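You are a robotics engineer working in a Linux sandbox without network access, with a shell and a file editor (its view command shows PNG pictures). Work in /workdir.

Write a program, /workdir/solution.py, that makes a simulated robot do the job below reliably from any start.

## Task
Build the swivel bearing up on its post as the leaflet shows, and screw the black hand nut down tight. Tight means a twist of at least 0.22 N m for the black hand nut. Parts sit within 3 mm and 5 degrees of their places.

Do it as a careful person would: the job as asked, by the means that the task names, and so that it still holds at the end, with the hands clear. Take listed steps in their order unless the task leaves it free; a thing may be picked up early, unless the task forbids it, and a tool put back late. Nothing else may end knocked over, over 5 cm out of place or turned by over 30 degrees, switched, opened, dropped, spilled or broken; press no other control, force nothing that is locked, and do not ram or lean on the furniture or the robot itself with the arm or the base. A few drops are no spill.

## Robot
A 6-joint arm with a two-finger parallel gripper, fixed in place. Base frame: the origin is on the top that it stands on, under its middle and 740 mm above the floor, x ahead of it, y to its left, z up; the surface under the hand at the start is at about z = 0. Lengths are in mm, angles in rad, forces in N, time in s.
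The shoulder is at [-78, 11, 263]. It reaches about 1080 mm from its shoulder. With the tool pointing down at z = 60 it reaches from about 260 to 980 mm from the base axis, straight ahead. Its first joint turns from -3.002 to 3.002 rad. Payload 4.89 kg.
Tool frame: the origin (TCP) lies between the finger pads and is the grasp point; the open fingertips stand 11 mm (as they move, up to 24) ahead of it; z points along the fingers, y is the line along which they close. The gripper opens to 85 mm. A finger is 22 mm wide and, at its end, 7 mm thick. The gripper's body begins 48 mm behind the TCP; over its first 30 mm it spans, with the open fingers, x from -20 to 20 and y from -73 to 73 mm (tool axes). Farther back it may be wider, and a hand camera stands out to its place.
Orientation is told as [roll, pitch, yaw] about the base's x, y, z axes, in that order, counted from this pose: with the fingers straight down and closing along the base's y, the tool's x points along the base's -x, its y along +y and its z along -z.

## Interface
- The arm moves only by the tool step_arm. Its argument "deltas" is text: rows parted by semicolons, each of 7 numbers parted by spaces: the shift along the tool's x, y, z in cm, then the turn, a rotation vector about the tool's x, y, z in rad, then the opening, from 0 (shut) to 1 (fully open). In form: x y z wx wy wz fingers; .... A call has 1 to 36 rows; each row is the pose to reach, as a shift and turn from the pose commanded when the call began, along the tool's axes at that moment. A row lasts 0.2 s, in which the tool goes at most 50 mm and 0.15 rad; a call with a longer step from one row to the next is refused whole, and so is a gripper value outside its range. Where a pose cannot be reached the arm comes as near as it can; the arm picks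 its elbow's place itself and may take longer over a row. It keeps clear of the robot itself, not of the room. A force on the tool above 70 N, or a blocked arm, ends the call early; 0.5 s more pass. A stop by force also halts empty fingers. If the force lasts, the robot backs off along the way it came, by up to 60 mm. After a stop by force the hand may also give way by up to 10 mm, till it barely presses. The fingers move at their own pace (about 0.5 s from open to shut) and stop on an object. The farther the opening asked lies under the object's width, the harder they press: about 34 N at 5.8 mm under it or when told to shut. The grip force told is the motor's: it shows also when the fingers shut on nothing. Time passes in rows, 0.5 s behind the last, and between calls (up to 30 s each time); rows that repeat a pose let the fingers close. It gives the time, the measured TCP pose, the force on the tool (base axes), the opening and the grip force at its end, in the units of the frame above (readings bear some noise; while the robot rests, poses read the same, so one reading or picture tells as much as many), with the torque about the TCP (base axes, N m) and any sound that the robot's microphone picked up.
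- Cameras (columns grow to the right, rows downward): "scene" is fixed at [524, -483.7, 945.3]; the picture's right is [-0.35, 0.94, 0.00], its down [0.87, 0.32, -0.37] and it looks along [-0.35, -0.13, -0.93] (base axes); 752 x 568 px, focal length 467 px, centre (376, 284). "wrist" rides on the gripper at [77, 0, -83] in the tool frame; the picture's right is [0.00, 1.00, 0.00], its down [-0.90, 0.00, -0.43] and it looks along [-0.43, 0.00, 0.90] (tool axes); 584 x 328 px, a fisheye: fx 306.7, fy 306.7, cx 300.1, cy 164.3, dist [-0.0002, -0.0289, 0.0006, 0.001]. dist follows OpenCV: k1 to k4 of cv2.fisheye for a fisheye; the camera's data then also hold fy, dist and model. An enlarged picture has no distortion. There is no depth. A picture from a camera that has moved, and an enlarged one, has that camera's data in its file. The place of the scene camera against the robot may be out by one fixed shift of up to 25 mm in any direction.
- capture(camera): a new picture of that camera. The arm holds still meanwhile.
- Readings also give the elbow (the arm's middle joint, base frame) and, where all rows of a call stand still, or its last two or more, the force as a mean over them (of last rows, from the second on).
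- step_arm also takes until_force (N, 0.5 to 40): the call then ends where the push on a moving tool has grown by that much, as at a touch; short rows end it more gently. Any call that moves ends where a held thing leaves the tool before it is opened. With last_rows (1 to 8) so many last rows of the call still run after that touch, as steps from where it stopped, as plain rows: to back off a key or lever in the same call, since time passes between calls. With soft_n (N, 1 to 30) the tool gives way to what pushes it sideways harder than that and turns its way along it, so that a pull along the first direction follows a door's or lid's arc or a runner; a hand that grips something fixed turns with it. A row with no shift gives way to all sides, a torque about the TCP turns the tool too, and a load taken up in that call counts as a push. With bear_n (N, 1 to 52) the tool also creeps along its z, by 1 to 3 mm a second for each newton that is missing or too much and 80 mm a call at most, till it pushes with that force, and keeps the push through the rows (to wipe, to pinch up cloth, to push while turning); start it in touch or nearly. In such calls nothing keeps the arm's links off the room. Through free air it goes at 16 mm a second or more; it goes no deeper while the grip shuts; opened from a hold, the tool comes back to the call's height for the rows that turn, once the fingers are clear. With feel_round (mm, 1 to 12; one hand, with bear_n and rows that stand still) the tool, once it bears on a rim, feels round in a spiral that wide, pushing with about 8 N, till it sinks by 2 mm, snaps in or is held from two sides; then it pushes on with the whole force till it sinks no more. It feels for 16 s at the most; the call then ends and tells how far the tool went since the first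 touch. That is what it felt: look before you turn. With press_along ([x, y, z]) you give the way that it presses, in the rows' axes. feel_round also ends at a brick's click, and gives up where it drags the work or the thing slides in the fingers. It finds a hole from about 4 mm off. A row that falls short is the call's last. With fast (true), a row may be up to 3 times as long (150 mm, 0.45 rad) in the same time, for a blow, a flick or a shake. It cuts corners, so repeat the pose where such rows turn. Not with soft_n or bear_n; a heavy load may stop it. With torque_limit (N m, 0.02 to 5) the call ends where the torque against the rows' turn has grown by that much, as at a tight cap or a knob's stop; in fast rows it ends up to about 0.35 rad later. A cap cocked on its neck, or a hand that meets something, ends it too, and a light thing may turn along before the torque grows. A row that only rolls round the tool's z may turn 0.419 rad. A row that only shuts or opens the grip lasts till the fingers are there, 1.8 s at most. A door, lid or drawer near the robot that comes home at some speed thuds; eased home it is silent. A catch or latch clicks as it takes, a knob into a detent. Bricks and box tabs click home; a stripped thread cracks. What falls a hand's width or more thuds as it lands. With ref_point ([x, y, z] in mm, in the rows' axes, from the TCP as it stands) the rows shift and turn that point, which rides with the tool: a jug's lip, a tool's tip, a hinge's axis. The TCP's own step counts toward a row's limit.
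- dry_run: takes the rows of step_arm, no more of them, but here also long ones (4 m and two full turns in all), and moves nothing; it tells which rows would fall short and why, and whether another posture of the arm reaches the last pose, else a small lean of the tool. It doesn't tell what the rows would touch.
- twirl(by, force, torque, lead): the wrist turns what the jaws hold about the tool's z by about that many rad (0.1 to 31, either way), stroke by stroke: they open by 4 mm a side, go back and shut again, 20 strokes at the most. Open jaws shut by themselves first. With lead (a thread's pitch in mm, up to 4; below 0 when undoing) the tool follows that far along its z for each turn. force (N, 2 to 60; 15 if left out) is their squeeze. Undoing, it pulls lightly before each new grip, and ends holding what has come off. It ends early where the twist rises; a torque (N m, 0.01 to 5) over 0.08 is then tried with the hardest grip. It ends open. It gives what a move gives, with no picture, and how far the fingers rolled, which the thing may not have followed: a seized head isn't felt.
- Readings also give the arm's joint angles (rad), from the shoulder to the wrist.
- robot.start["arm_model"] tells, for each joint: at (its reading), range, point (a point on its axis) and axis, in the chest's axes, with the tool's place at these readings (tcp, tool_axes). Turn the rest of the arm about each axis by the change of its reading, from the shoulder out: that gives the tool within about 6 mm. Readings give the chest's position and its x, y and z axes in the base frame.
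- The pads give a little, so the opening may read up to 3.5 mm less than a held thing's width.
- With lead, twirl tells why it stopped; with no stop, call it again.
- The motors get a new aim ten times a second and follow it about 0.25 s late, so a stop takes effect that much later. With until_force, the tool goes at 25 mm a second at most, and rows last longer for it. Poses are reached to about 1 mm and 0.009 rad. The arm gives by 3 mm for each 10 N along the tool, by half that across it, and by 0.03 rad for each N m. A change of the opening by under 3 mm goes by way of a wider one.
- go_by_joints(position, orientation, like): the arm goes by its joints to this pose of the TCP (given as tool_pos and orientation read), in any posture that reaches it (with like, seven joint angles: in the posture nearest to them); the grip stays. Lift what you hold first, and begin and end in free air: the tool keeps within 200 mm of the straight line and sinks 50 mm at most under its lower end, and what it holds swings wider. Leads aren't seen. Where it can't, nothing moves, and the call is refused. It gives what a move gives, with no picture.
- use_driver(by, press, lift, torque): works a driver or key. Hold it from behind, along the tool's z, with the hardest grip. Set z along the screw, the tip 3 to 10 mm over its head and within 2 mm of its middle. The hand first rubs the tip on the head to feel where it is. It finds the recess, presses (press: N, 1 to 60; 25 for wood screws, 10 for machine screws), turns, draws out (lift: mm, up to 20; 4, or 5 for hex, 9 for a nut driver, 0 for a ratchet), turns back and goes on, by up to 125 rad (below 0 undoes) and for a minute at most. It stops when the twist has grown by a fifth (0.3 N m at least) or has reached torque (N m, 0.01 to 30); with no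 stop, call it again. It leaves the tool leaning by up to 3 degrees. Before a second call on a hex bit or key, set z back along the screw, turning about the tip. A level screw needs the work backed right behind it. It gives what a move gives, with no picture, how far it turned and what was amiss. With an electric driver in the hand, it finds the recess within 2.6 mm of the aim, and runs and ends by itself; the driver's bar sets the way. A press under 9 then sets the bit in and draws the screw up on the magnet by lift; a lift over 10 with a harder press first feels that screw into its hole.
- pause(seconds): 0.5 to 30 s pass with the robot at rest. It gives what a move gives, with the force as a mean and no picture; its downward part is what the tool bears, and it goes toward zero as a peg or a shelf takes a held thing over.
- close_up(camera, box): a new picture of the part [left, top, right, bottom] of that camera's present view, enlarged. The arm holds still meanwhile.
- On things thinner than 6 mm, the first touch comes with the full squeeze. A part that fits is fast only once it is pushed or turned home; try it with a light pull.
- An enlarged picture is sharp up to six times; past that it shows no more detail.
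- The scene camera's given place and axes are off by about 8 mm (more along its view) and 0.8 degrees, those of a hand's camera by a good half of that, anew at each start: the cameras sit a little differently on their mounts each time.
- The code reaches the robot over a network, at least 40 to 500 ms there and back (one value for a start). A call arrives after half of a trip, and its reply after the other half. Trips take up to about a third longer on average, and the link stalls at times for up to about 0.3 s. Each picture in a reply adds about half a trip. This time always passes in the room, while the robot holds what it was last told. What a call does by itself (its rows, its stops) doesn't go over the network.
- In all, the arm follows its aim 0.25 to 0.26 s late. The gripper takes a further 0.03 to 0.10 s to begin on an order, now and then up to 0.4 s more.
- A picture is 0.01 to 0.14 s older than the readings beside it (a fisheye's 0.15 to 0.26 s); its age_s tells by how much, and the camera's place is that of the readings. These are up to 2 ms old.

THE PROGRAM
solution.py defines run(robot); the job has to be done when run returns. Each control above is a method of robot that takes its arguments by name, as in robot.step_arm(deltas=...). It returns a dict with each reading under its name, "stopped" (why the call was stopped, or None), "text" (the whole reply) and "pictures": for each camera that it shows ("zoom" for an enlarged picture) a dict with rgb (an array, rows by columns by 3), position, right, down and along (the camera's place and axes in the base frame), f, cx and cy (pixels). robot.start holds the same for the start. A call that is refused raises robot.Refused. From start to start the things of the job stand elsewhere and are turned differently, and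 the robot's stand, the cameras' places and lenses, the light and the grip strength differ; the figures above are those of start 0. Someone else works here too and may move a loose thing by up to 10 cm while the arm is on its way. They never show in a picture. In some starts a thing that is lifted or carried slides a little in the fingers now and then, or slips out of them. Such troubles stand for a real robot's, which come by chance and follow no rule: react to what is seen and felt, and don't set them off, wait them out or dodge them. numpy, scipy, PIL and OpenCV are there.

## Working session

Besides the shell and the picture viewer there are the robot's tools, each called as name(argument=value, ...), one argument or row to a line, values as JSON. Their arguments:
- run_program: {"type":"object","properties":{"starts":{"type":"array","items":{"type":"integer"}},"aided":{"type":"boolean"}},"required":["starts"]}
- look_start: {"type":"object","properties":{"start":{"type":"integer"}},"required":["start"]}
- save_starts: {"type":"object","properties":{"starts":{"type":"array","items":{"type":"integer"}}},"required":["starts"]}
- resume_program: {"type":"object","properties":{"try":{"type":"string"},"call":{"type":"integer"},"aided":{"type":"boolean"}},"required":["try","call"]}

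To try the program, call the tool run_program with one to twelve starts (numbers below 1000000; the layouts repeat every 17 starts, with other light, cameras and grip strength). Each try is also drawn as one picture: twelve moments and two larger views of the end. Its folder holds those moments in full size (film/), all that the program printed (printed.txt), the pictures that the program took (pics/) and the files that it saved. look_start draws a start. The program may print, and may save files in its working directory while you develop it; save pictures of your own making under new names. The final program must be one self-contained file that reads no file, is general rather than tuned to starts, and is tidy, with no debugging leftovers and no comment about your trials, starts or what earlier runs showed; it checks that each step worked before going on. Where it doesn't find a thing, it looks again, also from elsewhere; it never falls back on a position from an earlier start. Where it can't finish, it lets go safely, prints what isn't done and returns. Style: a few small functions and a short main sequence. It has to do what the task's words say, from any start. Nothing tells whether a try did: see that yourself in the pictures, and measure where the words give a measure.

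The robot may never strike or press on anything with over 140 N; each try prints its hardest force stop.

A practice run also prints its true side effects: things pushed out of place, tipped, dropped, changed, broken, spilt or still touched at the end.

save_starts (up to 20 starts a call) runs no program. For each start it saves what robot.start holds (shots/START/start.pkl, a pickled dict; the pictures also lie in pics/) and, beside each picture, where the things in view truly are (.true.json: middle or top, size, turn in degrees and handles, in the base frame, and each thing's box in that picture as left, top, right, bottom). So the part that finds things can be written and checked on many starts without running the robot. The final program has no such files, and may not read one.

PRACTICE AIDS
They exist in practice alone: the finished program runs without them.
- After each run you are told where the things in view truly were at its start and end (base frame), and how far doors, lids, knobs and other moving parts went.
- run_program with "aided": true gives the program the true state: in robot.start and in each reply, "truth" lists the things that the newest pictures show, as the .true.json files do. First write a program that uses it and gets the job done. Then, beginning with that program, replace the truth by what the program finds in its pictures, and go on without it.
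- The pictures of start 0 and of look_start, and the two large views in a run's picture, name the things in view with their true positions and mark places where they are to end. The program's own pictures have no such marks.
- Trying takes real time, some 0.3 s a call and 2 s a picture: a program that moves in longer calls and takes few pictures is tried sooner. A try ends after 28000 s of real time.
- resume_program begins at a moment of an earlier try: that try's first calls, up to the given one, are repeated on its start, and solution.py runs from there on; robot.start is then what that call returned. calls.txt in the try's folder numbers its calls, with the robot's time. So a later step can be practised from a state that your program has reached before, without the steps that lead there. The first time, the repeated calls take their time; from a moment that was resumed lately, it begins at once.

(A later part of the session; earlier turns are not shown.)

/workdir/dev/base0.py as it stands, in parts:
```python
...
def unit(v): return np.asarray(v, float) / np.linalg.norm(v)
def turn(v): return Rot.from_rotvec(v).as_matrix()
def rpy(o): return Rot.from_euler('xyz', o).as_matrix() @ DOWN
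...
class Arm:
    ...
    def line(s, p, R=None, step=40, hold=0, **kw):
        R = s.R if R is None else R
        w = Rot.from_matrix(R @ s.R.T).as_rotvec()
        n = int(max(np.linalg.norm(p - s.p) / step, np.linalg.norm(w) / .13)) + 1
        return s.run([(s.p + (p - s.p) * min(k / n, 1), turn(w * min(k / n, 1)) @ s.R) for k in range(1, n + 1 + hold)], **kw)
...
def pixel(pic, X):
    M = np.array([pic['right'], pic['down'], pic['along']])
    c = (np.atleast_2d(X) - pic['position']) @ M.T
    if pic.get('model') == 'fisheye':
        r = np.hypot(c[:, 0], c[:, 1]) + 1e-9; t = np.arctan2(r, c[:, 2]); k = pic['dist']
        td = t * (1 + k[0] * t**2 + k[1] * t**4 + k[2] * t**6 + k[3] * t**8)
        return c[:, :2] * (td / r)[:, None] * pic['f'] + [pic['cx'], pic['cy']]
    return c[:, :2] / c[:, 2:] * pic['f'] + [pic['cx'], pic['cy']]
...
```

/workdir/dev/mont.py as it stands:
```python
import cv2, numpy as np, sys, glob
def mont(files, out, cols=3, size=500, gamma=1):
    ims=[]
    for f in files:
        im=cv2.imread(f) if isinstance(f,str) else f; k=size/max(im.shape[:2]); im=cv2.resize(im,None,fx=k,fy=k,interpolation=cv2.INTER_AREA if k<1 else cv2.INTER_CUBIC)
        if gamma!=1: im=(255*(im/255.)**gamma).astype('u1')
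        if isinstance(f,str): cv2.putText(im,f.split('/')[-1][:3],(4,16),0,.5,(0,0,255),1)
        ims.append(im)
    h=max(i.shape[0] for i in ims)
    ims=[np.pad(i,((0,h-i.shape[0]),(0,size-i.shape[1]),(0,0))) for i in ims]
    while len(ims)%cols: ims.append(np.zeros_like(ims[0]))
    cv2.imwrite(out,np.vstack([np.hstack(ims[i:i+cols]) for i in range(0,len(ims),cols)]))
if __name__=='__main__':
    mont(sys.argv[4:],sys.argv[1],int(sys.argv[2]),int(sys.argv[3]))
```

View /workdir/pics/a.png

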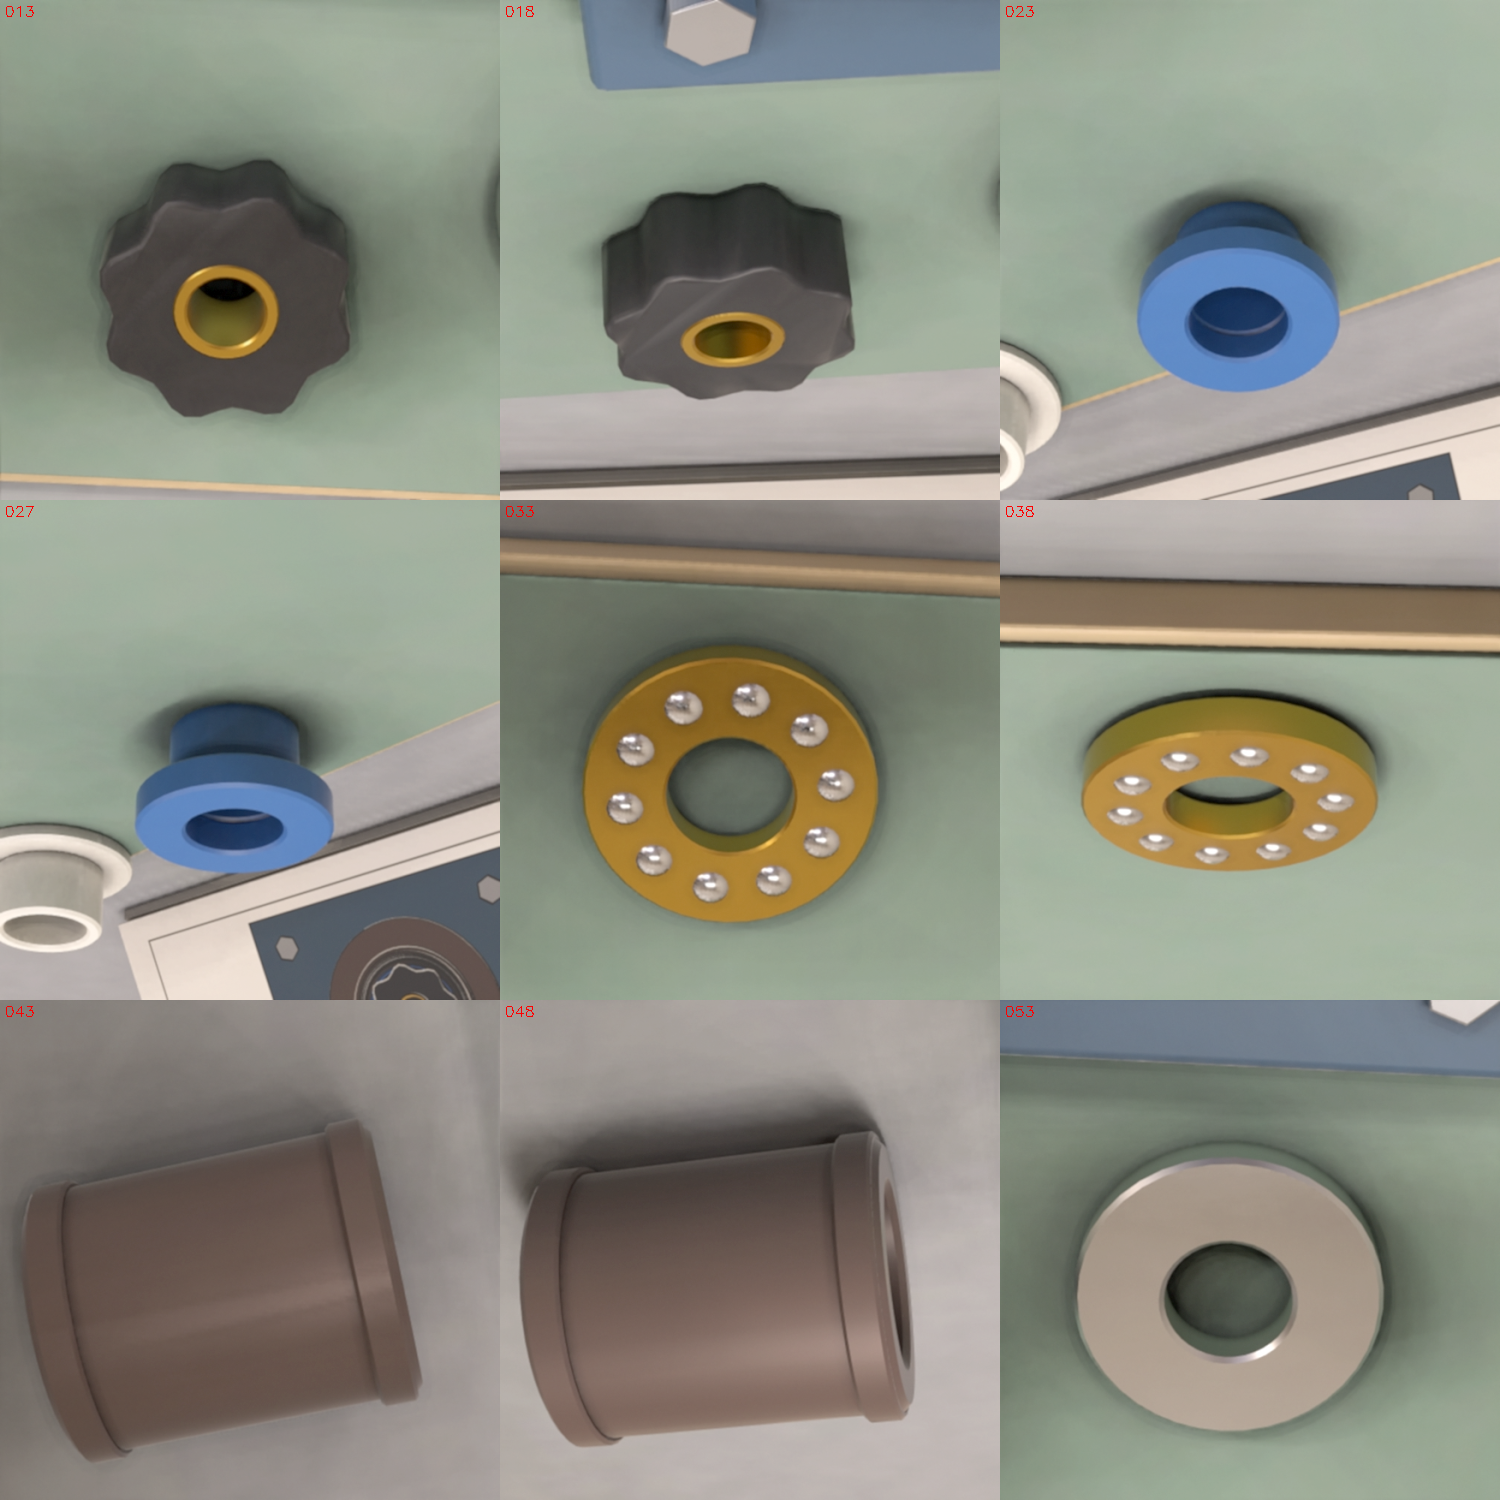

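View /workdir/pics/b.png

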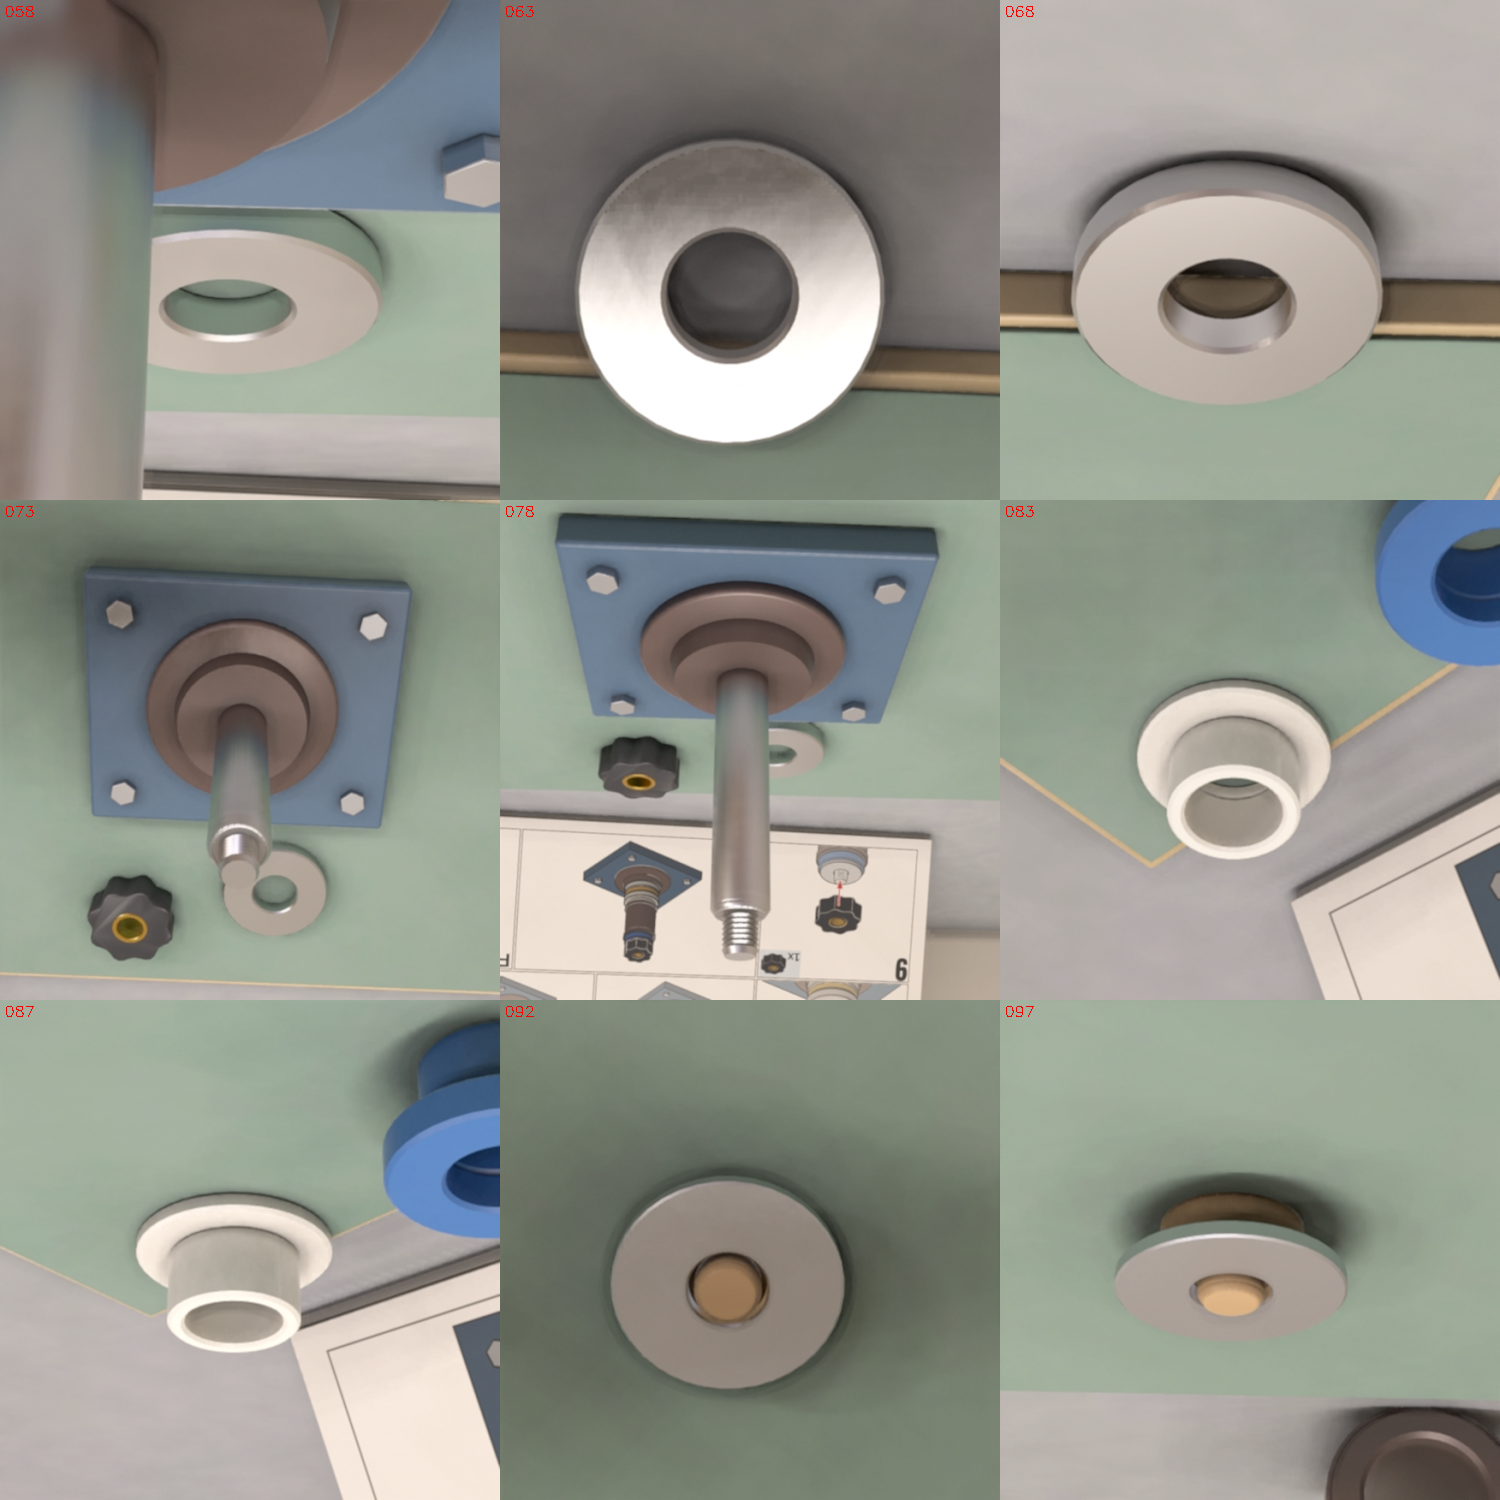

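View /workdir/pics/c.png

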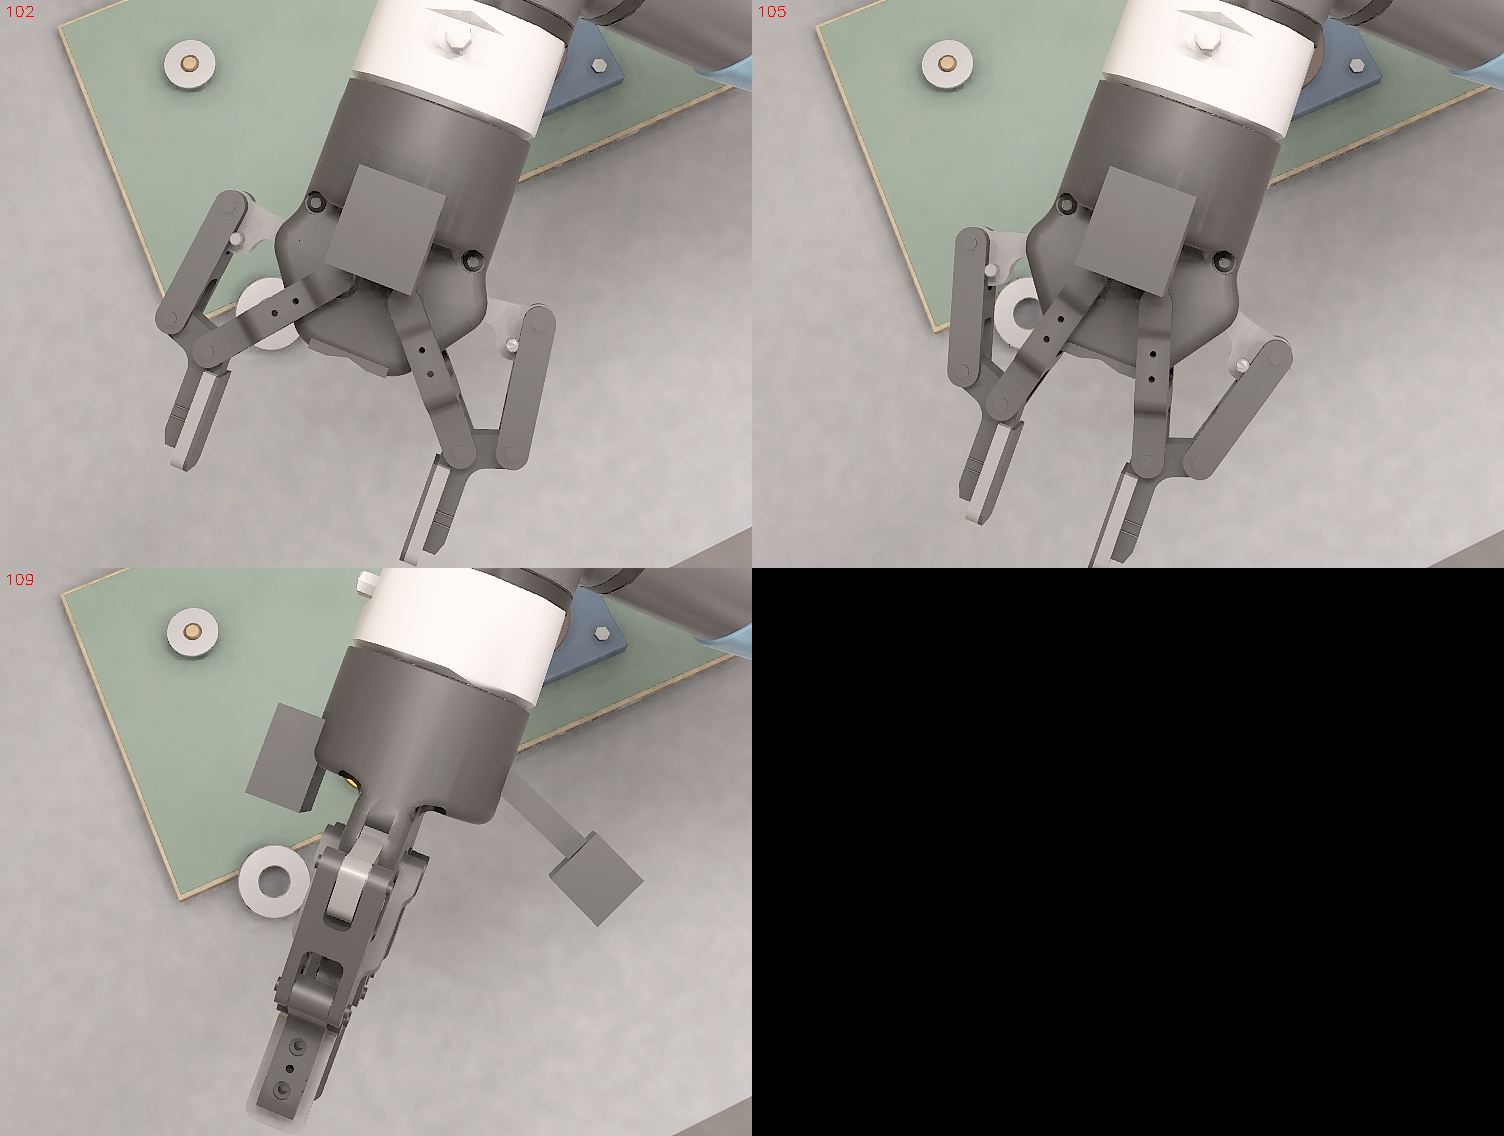

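```bash
cd /workdir/dev; cat > util.py <<'E'
import json, glob, cv2, numpy as np
def load(f):
    d = json.load(open(f.replace('.png', '.json'))); d = {k: np.array(v) if isinstance(v, list) else v for k, v in d.items()}
    d['rgb'] = cv2.imread(f)[:, :, ::-1].copy(); return d
E
python3 - <<'E'
from base0 import *
from util import *
from mont import mont
# hand on the tool's x-z and y-z planes
out=[]
for f,p,o,ax in [('109',[499.1,-519.3,399.4],[1.299,-0.007,-1.573],0),('105',[500.2,-519.1,399.8],[0.004,-1.304,0.004],1),('102',[498.8,-517.8,400.6],[0.007,-1.302,-0.011],1)]:
    pic=load(f'../runs/009_start0/pics/{f}_zoom.png'); R=rpy(o)
    a,z=np.meshgrid(np.arange(-100,110,1/2.5),np.arange(-170,50,1/2.5))
    P=np.array(p)+a.reshape(-1,1)*R[:,ax]+z.reshape(-1,1)*R[:,2]
    uv=pixel(pic,P).reshape(*a.shape,2).astype('f4'); im=cv2.remap(pic['rgb'][:,:,::-1],uv[...,0],uv[...,1],1); im=(255*(im/255.)**.6).astype('u1')
    for k in range(-100,110,20): cv2.line(im,(int((k+100)*2.5),0),(int((k+100)*2.5),600),(0,255,255) if k==0 else (0,140,0))
    for k in range(-160,50,20): cv2.line(im,(0,int((k+170)*2.5)),(600,int((k+170)*2.5)),(0,255,255) if k==0 else (0,140,0))
    out.append(im)
cv2.imwrite('../pics/a.png',np.hstack(out))
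# hub and post in section
pic=load('../runs/009_start0/pics/078_zoom.png'); c=np.array([149,-516,0.]); h=unit(np.cross(Z,pic['position']-c))
a,z=np.meshgrid(np.arange(-50,50,1/6),np.arange(160,10,-1/6)); P=c+a.reshape(-1,1)*h+z.reshape(-1,1)*Z
uv=pixel(pic,P).reshape(*a.shape,2).astype('f4'); im=cv2.remap(pic['rgb'][:,:,::-1],uv[...,0],uv[...,1],2)
for k in range(10,160,10): cv2.line(im,(0,(160-k)*6),(600,(160-k)*6),(0,140,0)); cv2.putText(im,str(k),(0,(160-k)*6),0,.5,(0,0,255))
for k in range(0,600,60): cv2.line(im,(k,0),(k,900),(0,140,0))
h1=cv2.imread('../runs/009_start0/pics/043_zoom.png')[100:560]; h1=(255*(h1/255.)**.6).astype('u1'); h1=cv2.resize(h1,None,fx=900/460,fy=900/460,interpolation=2)[:,:1000]
cv2.imwrite('../pics/b.png',np.hstack([im,h1]))
E
```

```text
(no output)
```

View /workdir/pics/a.png

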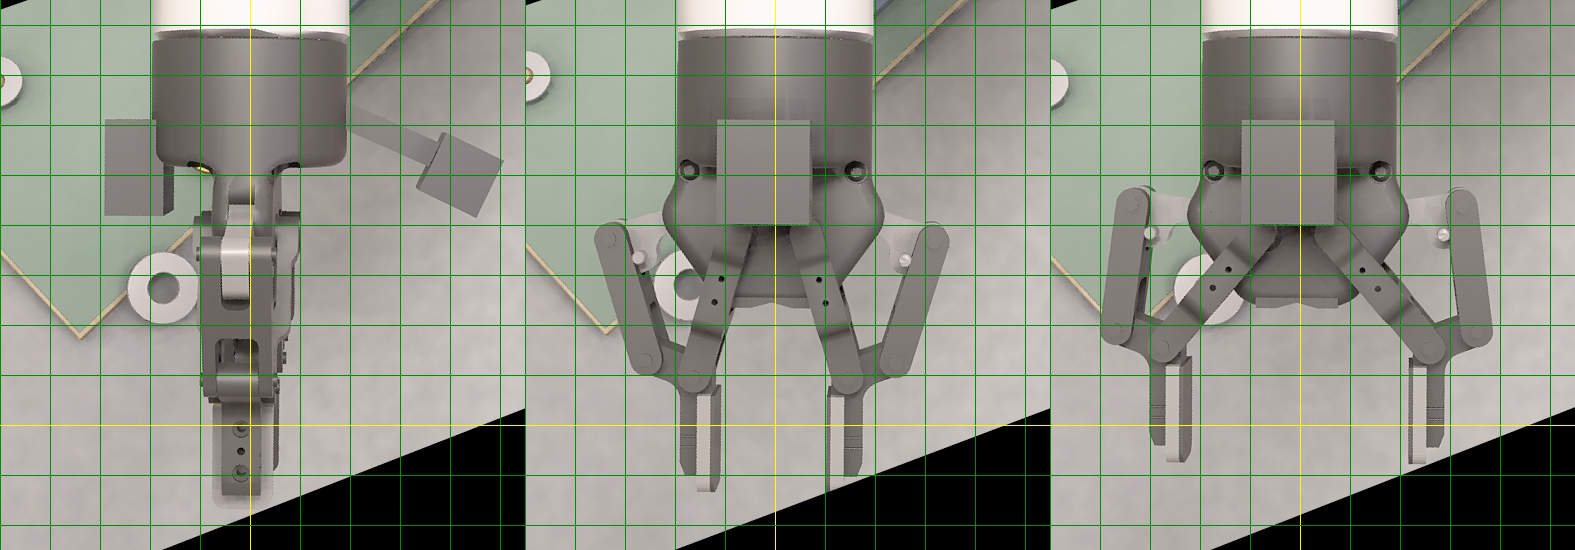

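View /workdir/pics/b.png

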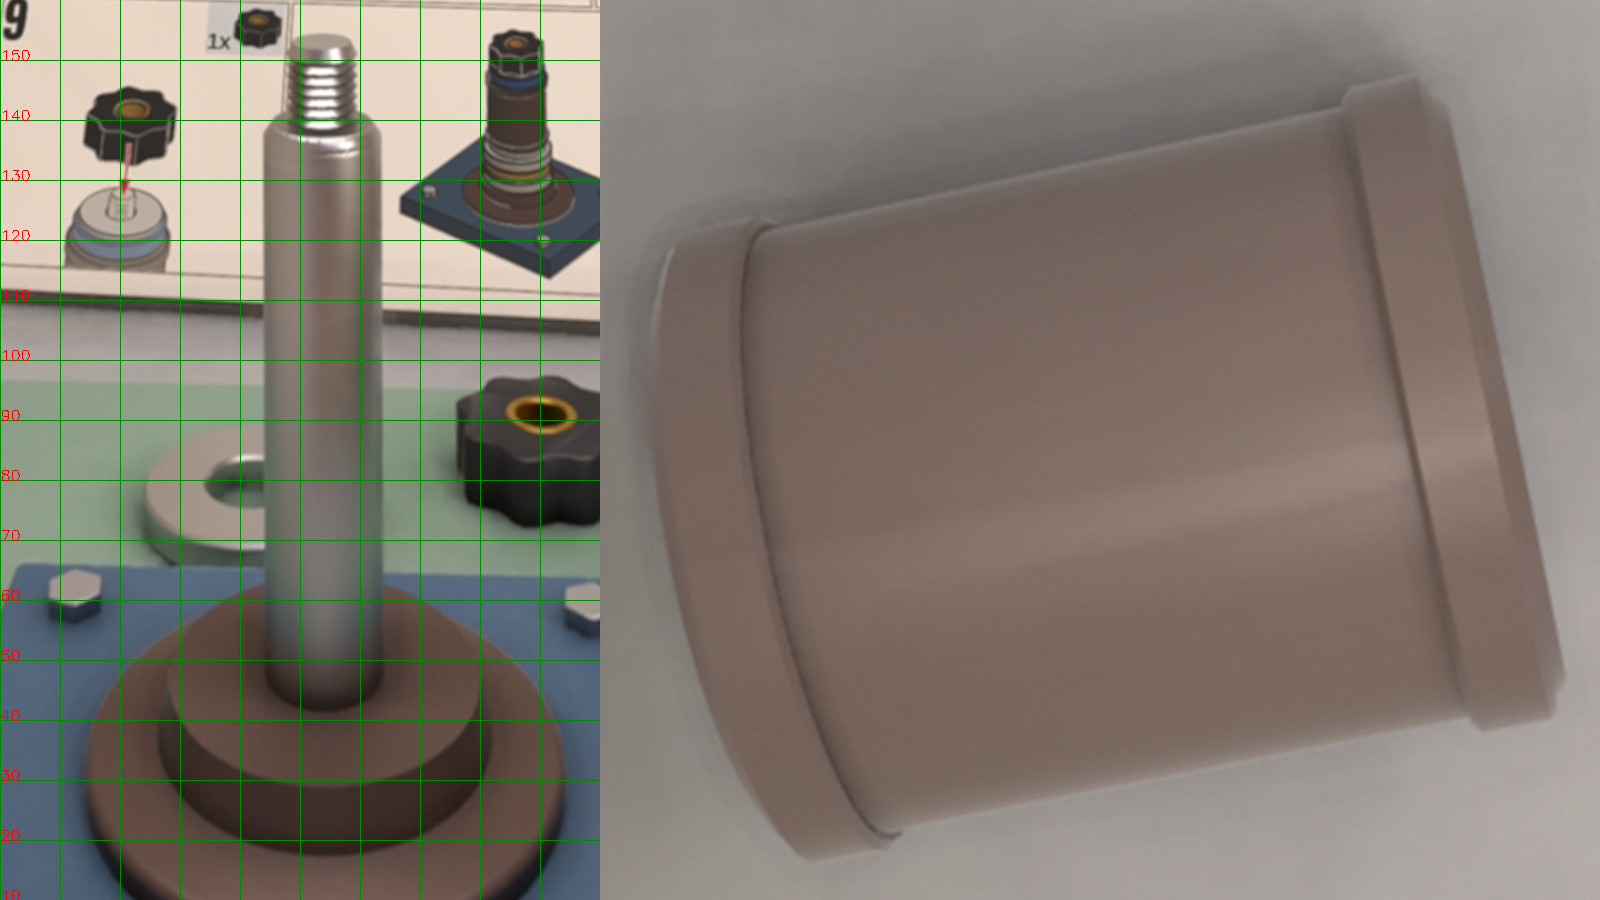

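```bash
cd /workdir/dev; cat > meas.py <<'E'
from base0 import *
from util import *
from mont import mont
import sys
np.set_printoptions(precision=2, suppress=True, linewidth=150)
def cross(a,b): return np.cross(a,b)
class Shape:
    def __init__(s, profile, lobes=0, lines=()):
        s.profile = np.array(profile, float); s.lobes = lobes; s.lines = lines; s.build()
    def build(s):
        s.solid = np.zeros((1600, 500), np.uint8)
        cv2.fillPoly(s.solid, [np.round((s.profile + [0, 40]) * 8).astype(np.int32)], 1)
        s.solid = cv2.erode(s.solid, np.ones((3, 3)))
    def wave(s, r, t):
        return np.where(r > 15, s.lobes * np.cos(8 * t), 0)
    def edges(s, eye, gap=1.5):
        P, T, I = [], [], []
        for i, (r, z) in enumerate(s.profile):
            if r == 0: continue
            t = np.linspace(0, 2 * np.pi, int(2 * np.pi * r / gap), endpoint=False)
            f = lambda t: np.stack([(r + s.wave(r, t)) * np.cos(t), (r + s.wave(r, t)) * np.sin(t), z + 0 * t], 1)
            P.append(f(t)); T.append(f(t + 1e-3) - f(t)); I += [i] * len(t)
            r2, z2 = s.profile[(i + 1) % len(s.profile)]; rho = np.hypot(*eye[:2])
            if abs(r2 - r) < .3 and z2 - z > 2 and rho > r + 1 and not s.lobes:
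                for t in np.arctan2(eye[1], eye[0]) + np.array([-1, 1]) * np.arccos(r / rho):
                    h = np.arange(z + gap / 2, z2, gap)
                    P.append(np.stack([r * np.cos(t) + 0 * h, r * np.sin(t) + 0 * h, h], 1)); T.append(np.tile(Z, (len(h), 1))); I += [i] * len(h)
        for a, b in s.lines:
            n = int(np.linalg.norm(np.subtract(b, a)) / gap); P.append(np.linspace(a, b, n)); T.append(np.tile(np.subtract(b, a), (n, 1))); I += [-1] * n
        P, T, I = np.vstack(P), np.vstack(T), np.array(I)
        ray = eye - P; ray /= np.linalg.norm(ray, axis=1)[:, None]
        Q = P[:, None] + ray[:, None] * np.r_[.5, 1, 1.6, 2.4, 3.4, np.arange(5, 60, 2.5), np.arange(60,140,6)][:, None]
        r = np.hypot(Q[..., 0], Q[..., 1]); r = r - s.wave(r, np.arctan2(Q[..., 1], Q[..., 0]))
        hid = s.solid[np.clip(((Q[..., 2] + 40) * 8 + .5).astype(int), 0, 1599), np.clip((r * 8 + .5).astype(int), 0, 499)].any(1)
        m = np.cross(ray, T); m /= np.linalg.norm(m, axis=1)[:, None]
        return P[~hid], m[~hid], I[~hid]
def ring(ri, ro, h, c): return [(ri + c, 0), (ro - c, 0), (ro, c), (ro, h - c), (ro - c, h), (ri + c, h), (ri, h - c), (ri, c)]
def rect(a, b, z): C = [(a, b, z), (-a, b, z), (-a, -b, z), (a, -b, z)]; return [(C[i], C[i - 1]) for i in range(4)]
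S = dict(race=Shape(ring(10.6, 25, 8, .7)), cage=Shape([(10.6, 1), (24, 1), (24, 8), (10.6, 8)]), washer=Shape(ring(6.5, 19, 3, .4)),
  white=Shape([(10.6, 0), (21, 0), (21, 3), (13.5, 3), (13.5, 20), (10.6, 20)]), blue=Shape([(10.6, 0), (13.5, 0), (13.5, 16), (21, 16), (21, 24), (10.6, 24)]),
  hub=Shape([(14, 0), (21, 0), (21,1),(22, 1), (22, 6), (21, 6), (21, 50), (22, 50), (22, 55), (21,55),(21, 56), (14, 56)]),
  nut=Shape([(6, 0), (18.8, 0), (18.8, 16), (7.8, 16), (6, 16)], lobes=1.2),
  post=Shape([(0, 12), (40, 12), (40, 18), (27.5, 20), (26, 32), (10, 32), (10, 120), (8.5,122), (6, 122), (6, 135), (5, 136), (0, 136)], lines=rect(65, 55, 12)))
def fix(pic, d):
    M = np.array([pic['right'], pic['down'], pic['along']]); M2 = (M.T @ turn(d[3:])).T
    return dict(pic, position=pic['position'] + M.T @ d[:3], right=M2[0], down=M2[1], along=M2[2])
def match(pic, shape, c, R, reach):
    if 'img' not in pic: raise
    P, m, I = shape.edges(R.T @ (pic['position'] - c)); X = P @ R.T + c; m = m @ R.T
    step = np.linalg.norm(c - pic['position']) / pic['f'] * .7; n = int(reach / step) + 2; s = np.arange(-n, n + 1) * step
    uv = pixel(pic, (X[:, None] + m[:, None] * s[:, None]).reshape(-1, 3)).reshape(len(X), -1, 2).astype('f4') - .5
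    v = cv2.remap(pic['img'], uv[..., 0], uv[..., 1], cv2.INTER_LINEAR, borderMode=cv2.BORDER_REPLICATE)
    g = np.linalg.norm(v[:, 2:] - v[:, :-2], axis=2); mid = g[:, 1:-1]; s = s[2:-2]
    peak = (mid >= g[:, 2:]) & (mid > g[:, :-2]) & (mid > 2.5)
    k = (peak * np.sqrt(mid) * np.exp(-(s / reach) ** 2 * 1.5)).argmax(1); j = np.arange(len(X))
    a, b, d = g[j, k], g[j, k + 1], g[j, k + 2]
    off = s[k] + step * .5 * (a - d) / np.minimum(a - 2 * b + d, -1e-6)
    w = peak[j, k] * np.minimum(b / 10, 1) / (1 + (off / (reach * .4)) ** 2)
    return X, m, I, np.where(w > 0, off, 0), w
def prep(f):
    p = load(f); p['img'] = cv2.GaussianBlur((255 * (p['rgb'] / 255.) ** .7).astype('f4'), (0, 0), 1.); return p
def draw(pic, shape, c, R):
    im = (255 * (pic['rgb'][:, :, ::-1] / 255.) ** .7).astype('u1'); im = cv2.resize(im, None, fx=2, fy=2, interpolation=2)
    P, m, I = shape.edges(R.T @ (pic['position'] - c)); uv = pixel(pic, P @ R.T + c) * 2
    for u, v in uv: cv2.circle(im, (int(u), int(v)), 2, (0, 0, 255), -1)
    lo = np.maximum(uv.min(0) - 20, 0).astype(int); n = int((uv.max(0) - lo).max() + 20)
    return im[lo[1]:lo[1] + n, lo[0]:lo[0] + n]
def solve(obs, d, reaches, free=(), cal=True):
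    names = list(free); offs = {}; n = 6 + 6 * len(obs)
    for k in names: offs[k] = n; n += 2 * len(S[k].profile)
    for reach in reaches:
        H = np.zeros((n, n)); g = np.zeros(n)
        for i, o in enumerate(obs):
            for pic in o['pics']:
                pic = fix(pic, d); M = np.array([pic['right'], pic['down'], pic['along']])
                X, m, I, off, w = match(pic, S[o['kind']], o['c'], o['R'], reach)
                J = np.zeros((len(X), n)); J[:, 6 + 6 * i:12 + 6 * i] = np.hstack([m, np.cross(X - o['c'], m)])
                if cal: J[:, :6] = -np.hstack([m @ M.T, np.cross(X - pic['position'], m) @ M.T])
                if o['kind'] in offs:
                    ax = o['R'][:, 2]; rad = X - o['c']; rad -= np.outer(rad @ ax, ax); rad /= np.linalg.norm(rad, axis=1)[:, None]; ok = np.where(I >= 0)[0]
                    J[ok, offs[o['kind']] + 2 * I[ok]] = (m * rad).sum(1)[ok]; J[ok, offs[o['kind']] + 2 * I[ok] + 1] = (m @ ax)[ok]
                H += J.T @ (J * w[:, None]); g += J.T @ (w * off)
            sl = slice(6 + 6 * i, 9 + 6 * i); k = np.array([2, 2, 2000 if o['flat'] else 1]); H[sl, sl] += np.diag(k); g[sl] += k * (o['c0'] - o['c'])
            sl = slice(9 + 6 * i, 12 + 6 * i); k = np.array([1e7, 1e7, 100]) if o['flat'] else np.full(3, 100); H[sl, sl] += np.diag(k)
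        H += np.diag(np.r_[[.1] * 3, [1e4] * 3, np.full(n - 6, 1.)]); x = np.linalg.solve(H, g)
        d = d + x[:6]
        for i, o in enumerate(obs): o['c'] = o['c'] + x[6 + 6 * i:9 + 6 * i]; o['R'] = turn(x[9 + 6 * i:12 + 6 * i]) @ o['R']
        for k in names: S[k].profile += x[offs[k]:offs[k] + 2 * len(S[k].profile)].reshape(-1, 2); S[k].build()
    return d
if __name__ == '__main__':
    D = '../runs/009_start0/pics/%03d_zoom.png'
    def O(kind, c, ids, R=np.eye(3), flat=True): return dict(kind=kind, c=np.array(c, float), c0=np.array(c, float), R=R, flat=flat, pics=[prep(D % i) for i in ids])
    obs = [O('post', [149, -516, 11], [73, 78], turn(Z * 2.356)), O('cage', [285, -576, 11], [33, 38]), O('race', [95, -598, 11], [53, 58]), O('washer', [244, -732, 20], [92, 97]),
           O('white', [-136, -436, 11], [83, 87]), O('blue', [-70, -480, 11], [23, 27]), O('nut', [35, -562, 11], [13, 18], turn(Z * 2.06)),
           O('race', [388, -609, 7], [63, 68], turn(np.array([-.707, .707, 0]) * .3), False), O('hub', [206, -837, 22], [43, 48], turn(np.array([.707, -.707, 0]) * 1.571), False)]
    d = np.array([0, 0, 0, 0, 0, 0.])
    d = solve(obs[:7], d, [7, 7, 6, 5, 4, 3, 3, 2, 2, 1.5, 1.5, 1, 1]); print(d[:3], d[3:] * 57.3)
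    solve(obs[7:], d, [5, 4, 3, 3, 2, 2, 1.5, 1.5, 1, 1], cal=False)
    d = solve(obs, d, [2, 1.5, 1.5, 1, 1, 1], free=['post', 'white', 'blue','cage']); print(d[:3], d[3:] * 57.3)
    d = solve(obs, d, [.6,.6,.5,.5,.4,.4], free=list(S)); print(d[:3], d[3:] * 57.3)
    for o in obs: print(o['kind'], o['c'], o['R'][:, 2])
    for k in S: print(k, S[k].profile.round(1).tolist())
    ims = [draw(fix(p, d), S[o['kind']], o['c'], o['R']) for o in obs for p in o['pics']]
    mont(ims[:2], '../pics/a.png', 2, 800); mont(ims[2:5]+ims[6:14]+ims[15:17], '../pics/b.png', 4, 420)
E
python3 meas.py
```

```text
[1.68 2.99 0.84] [1.5  0.28 0.05]
[ 2.63 -2.26  1.23] [0.71 0.18 0.11]
[ 2.86 -5.35  0.57] [0.21 0.16 0.11]
post [ 148.64 -516.22   11.  ] [0. 0. 1.]
cage [ 285.55 -575.95   11.  ] [-0.  0.  1.]
race [  94.14 -598.51   11.  ] [-0. -0.  1.]
washer [ 243.33 -732.3    20.  ] [-0. -0.  1.]
white [-136.   -435.82   11.  ] [-0. -0.  1.]
blue [ -69.93 -480.39   11.  ] [0. 0. 1.]
nut [  35.95 -562.2    11.  ] [ 0. -0.  1.]
race [ 387.51 -609.02    7.27] [0.26 0.25 0.93]
hub [ 205.84 -837.3    21.78] [-0.71 -0.71  0.02]
race [[11.2, -0.3], [24.6, -0.2], [25.0, -0.5], [24.9, 6.7], [24.4, 7.5], [11.1, 7.6], [10.4, 6.8], [10.5, 0.5]]
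cage [[10.5, -2.3], [24.4, 0.6], [25.0, 2.5], [10.4, 4.2]]
washer [[6.7, -0.6], [18.9, -0.6], [19.0, -0.6], [19.1, 1.8], [19.1, 1.8], [6.9, 2.2], [6.6, 1.9], [6.4, 0.1]]
white [[10.6, 0.0], [20.6, -1.0], [21.0, 2.5], [14.1, 3.4], [14.1, 18.7], [10.2, 18.7]]
blue [[10.5, -0.1], [13.9, -4.0], [13.5, 16.0], [22.4, 11.6], [23.0, 20.8], [10.3, 22.9]]
hub [[14.7, 0.6], [20.3, 0.8], [21.1, 1.3], [22.0, 1.4], [21.7, 7.7], [21.7, 6.0], [21.5, 50.6], [22.1, 50.4], [22.4, 55.9], [21.0, 55.0], [21.0, 57.0], [14.0, 56.0]]
nut [[4.9, -0.5], [19.6, -0.8], [19.4, 14.2], [7.1, 15.0], [5.9, 14.7]]
post [[0.0, 12.0], [39.2, 10.5], [40.5, 15.9], [28.0, 20.6], [26.1, 29.5], [10.0, 29.5], [10.1, 118.2], [8.8, 121.7], [6.0, 119.9], [6.0, 133.8], [6.0, 133.8], [0.0, 136.0]]
```

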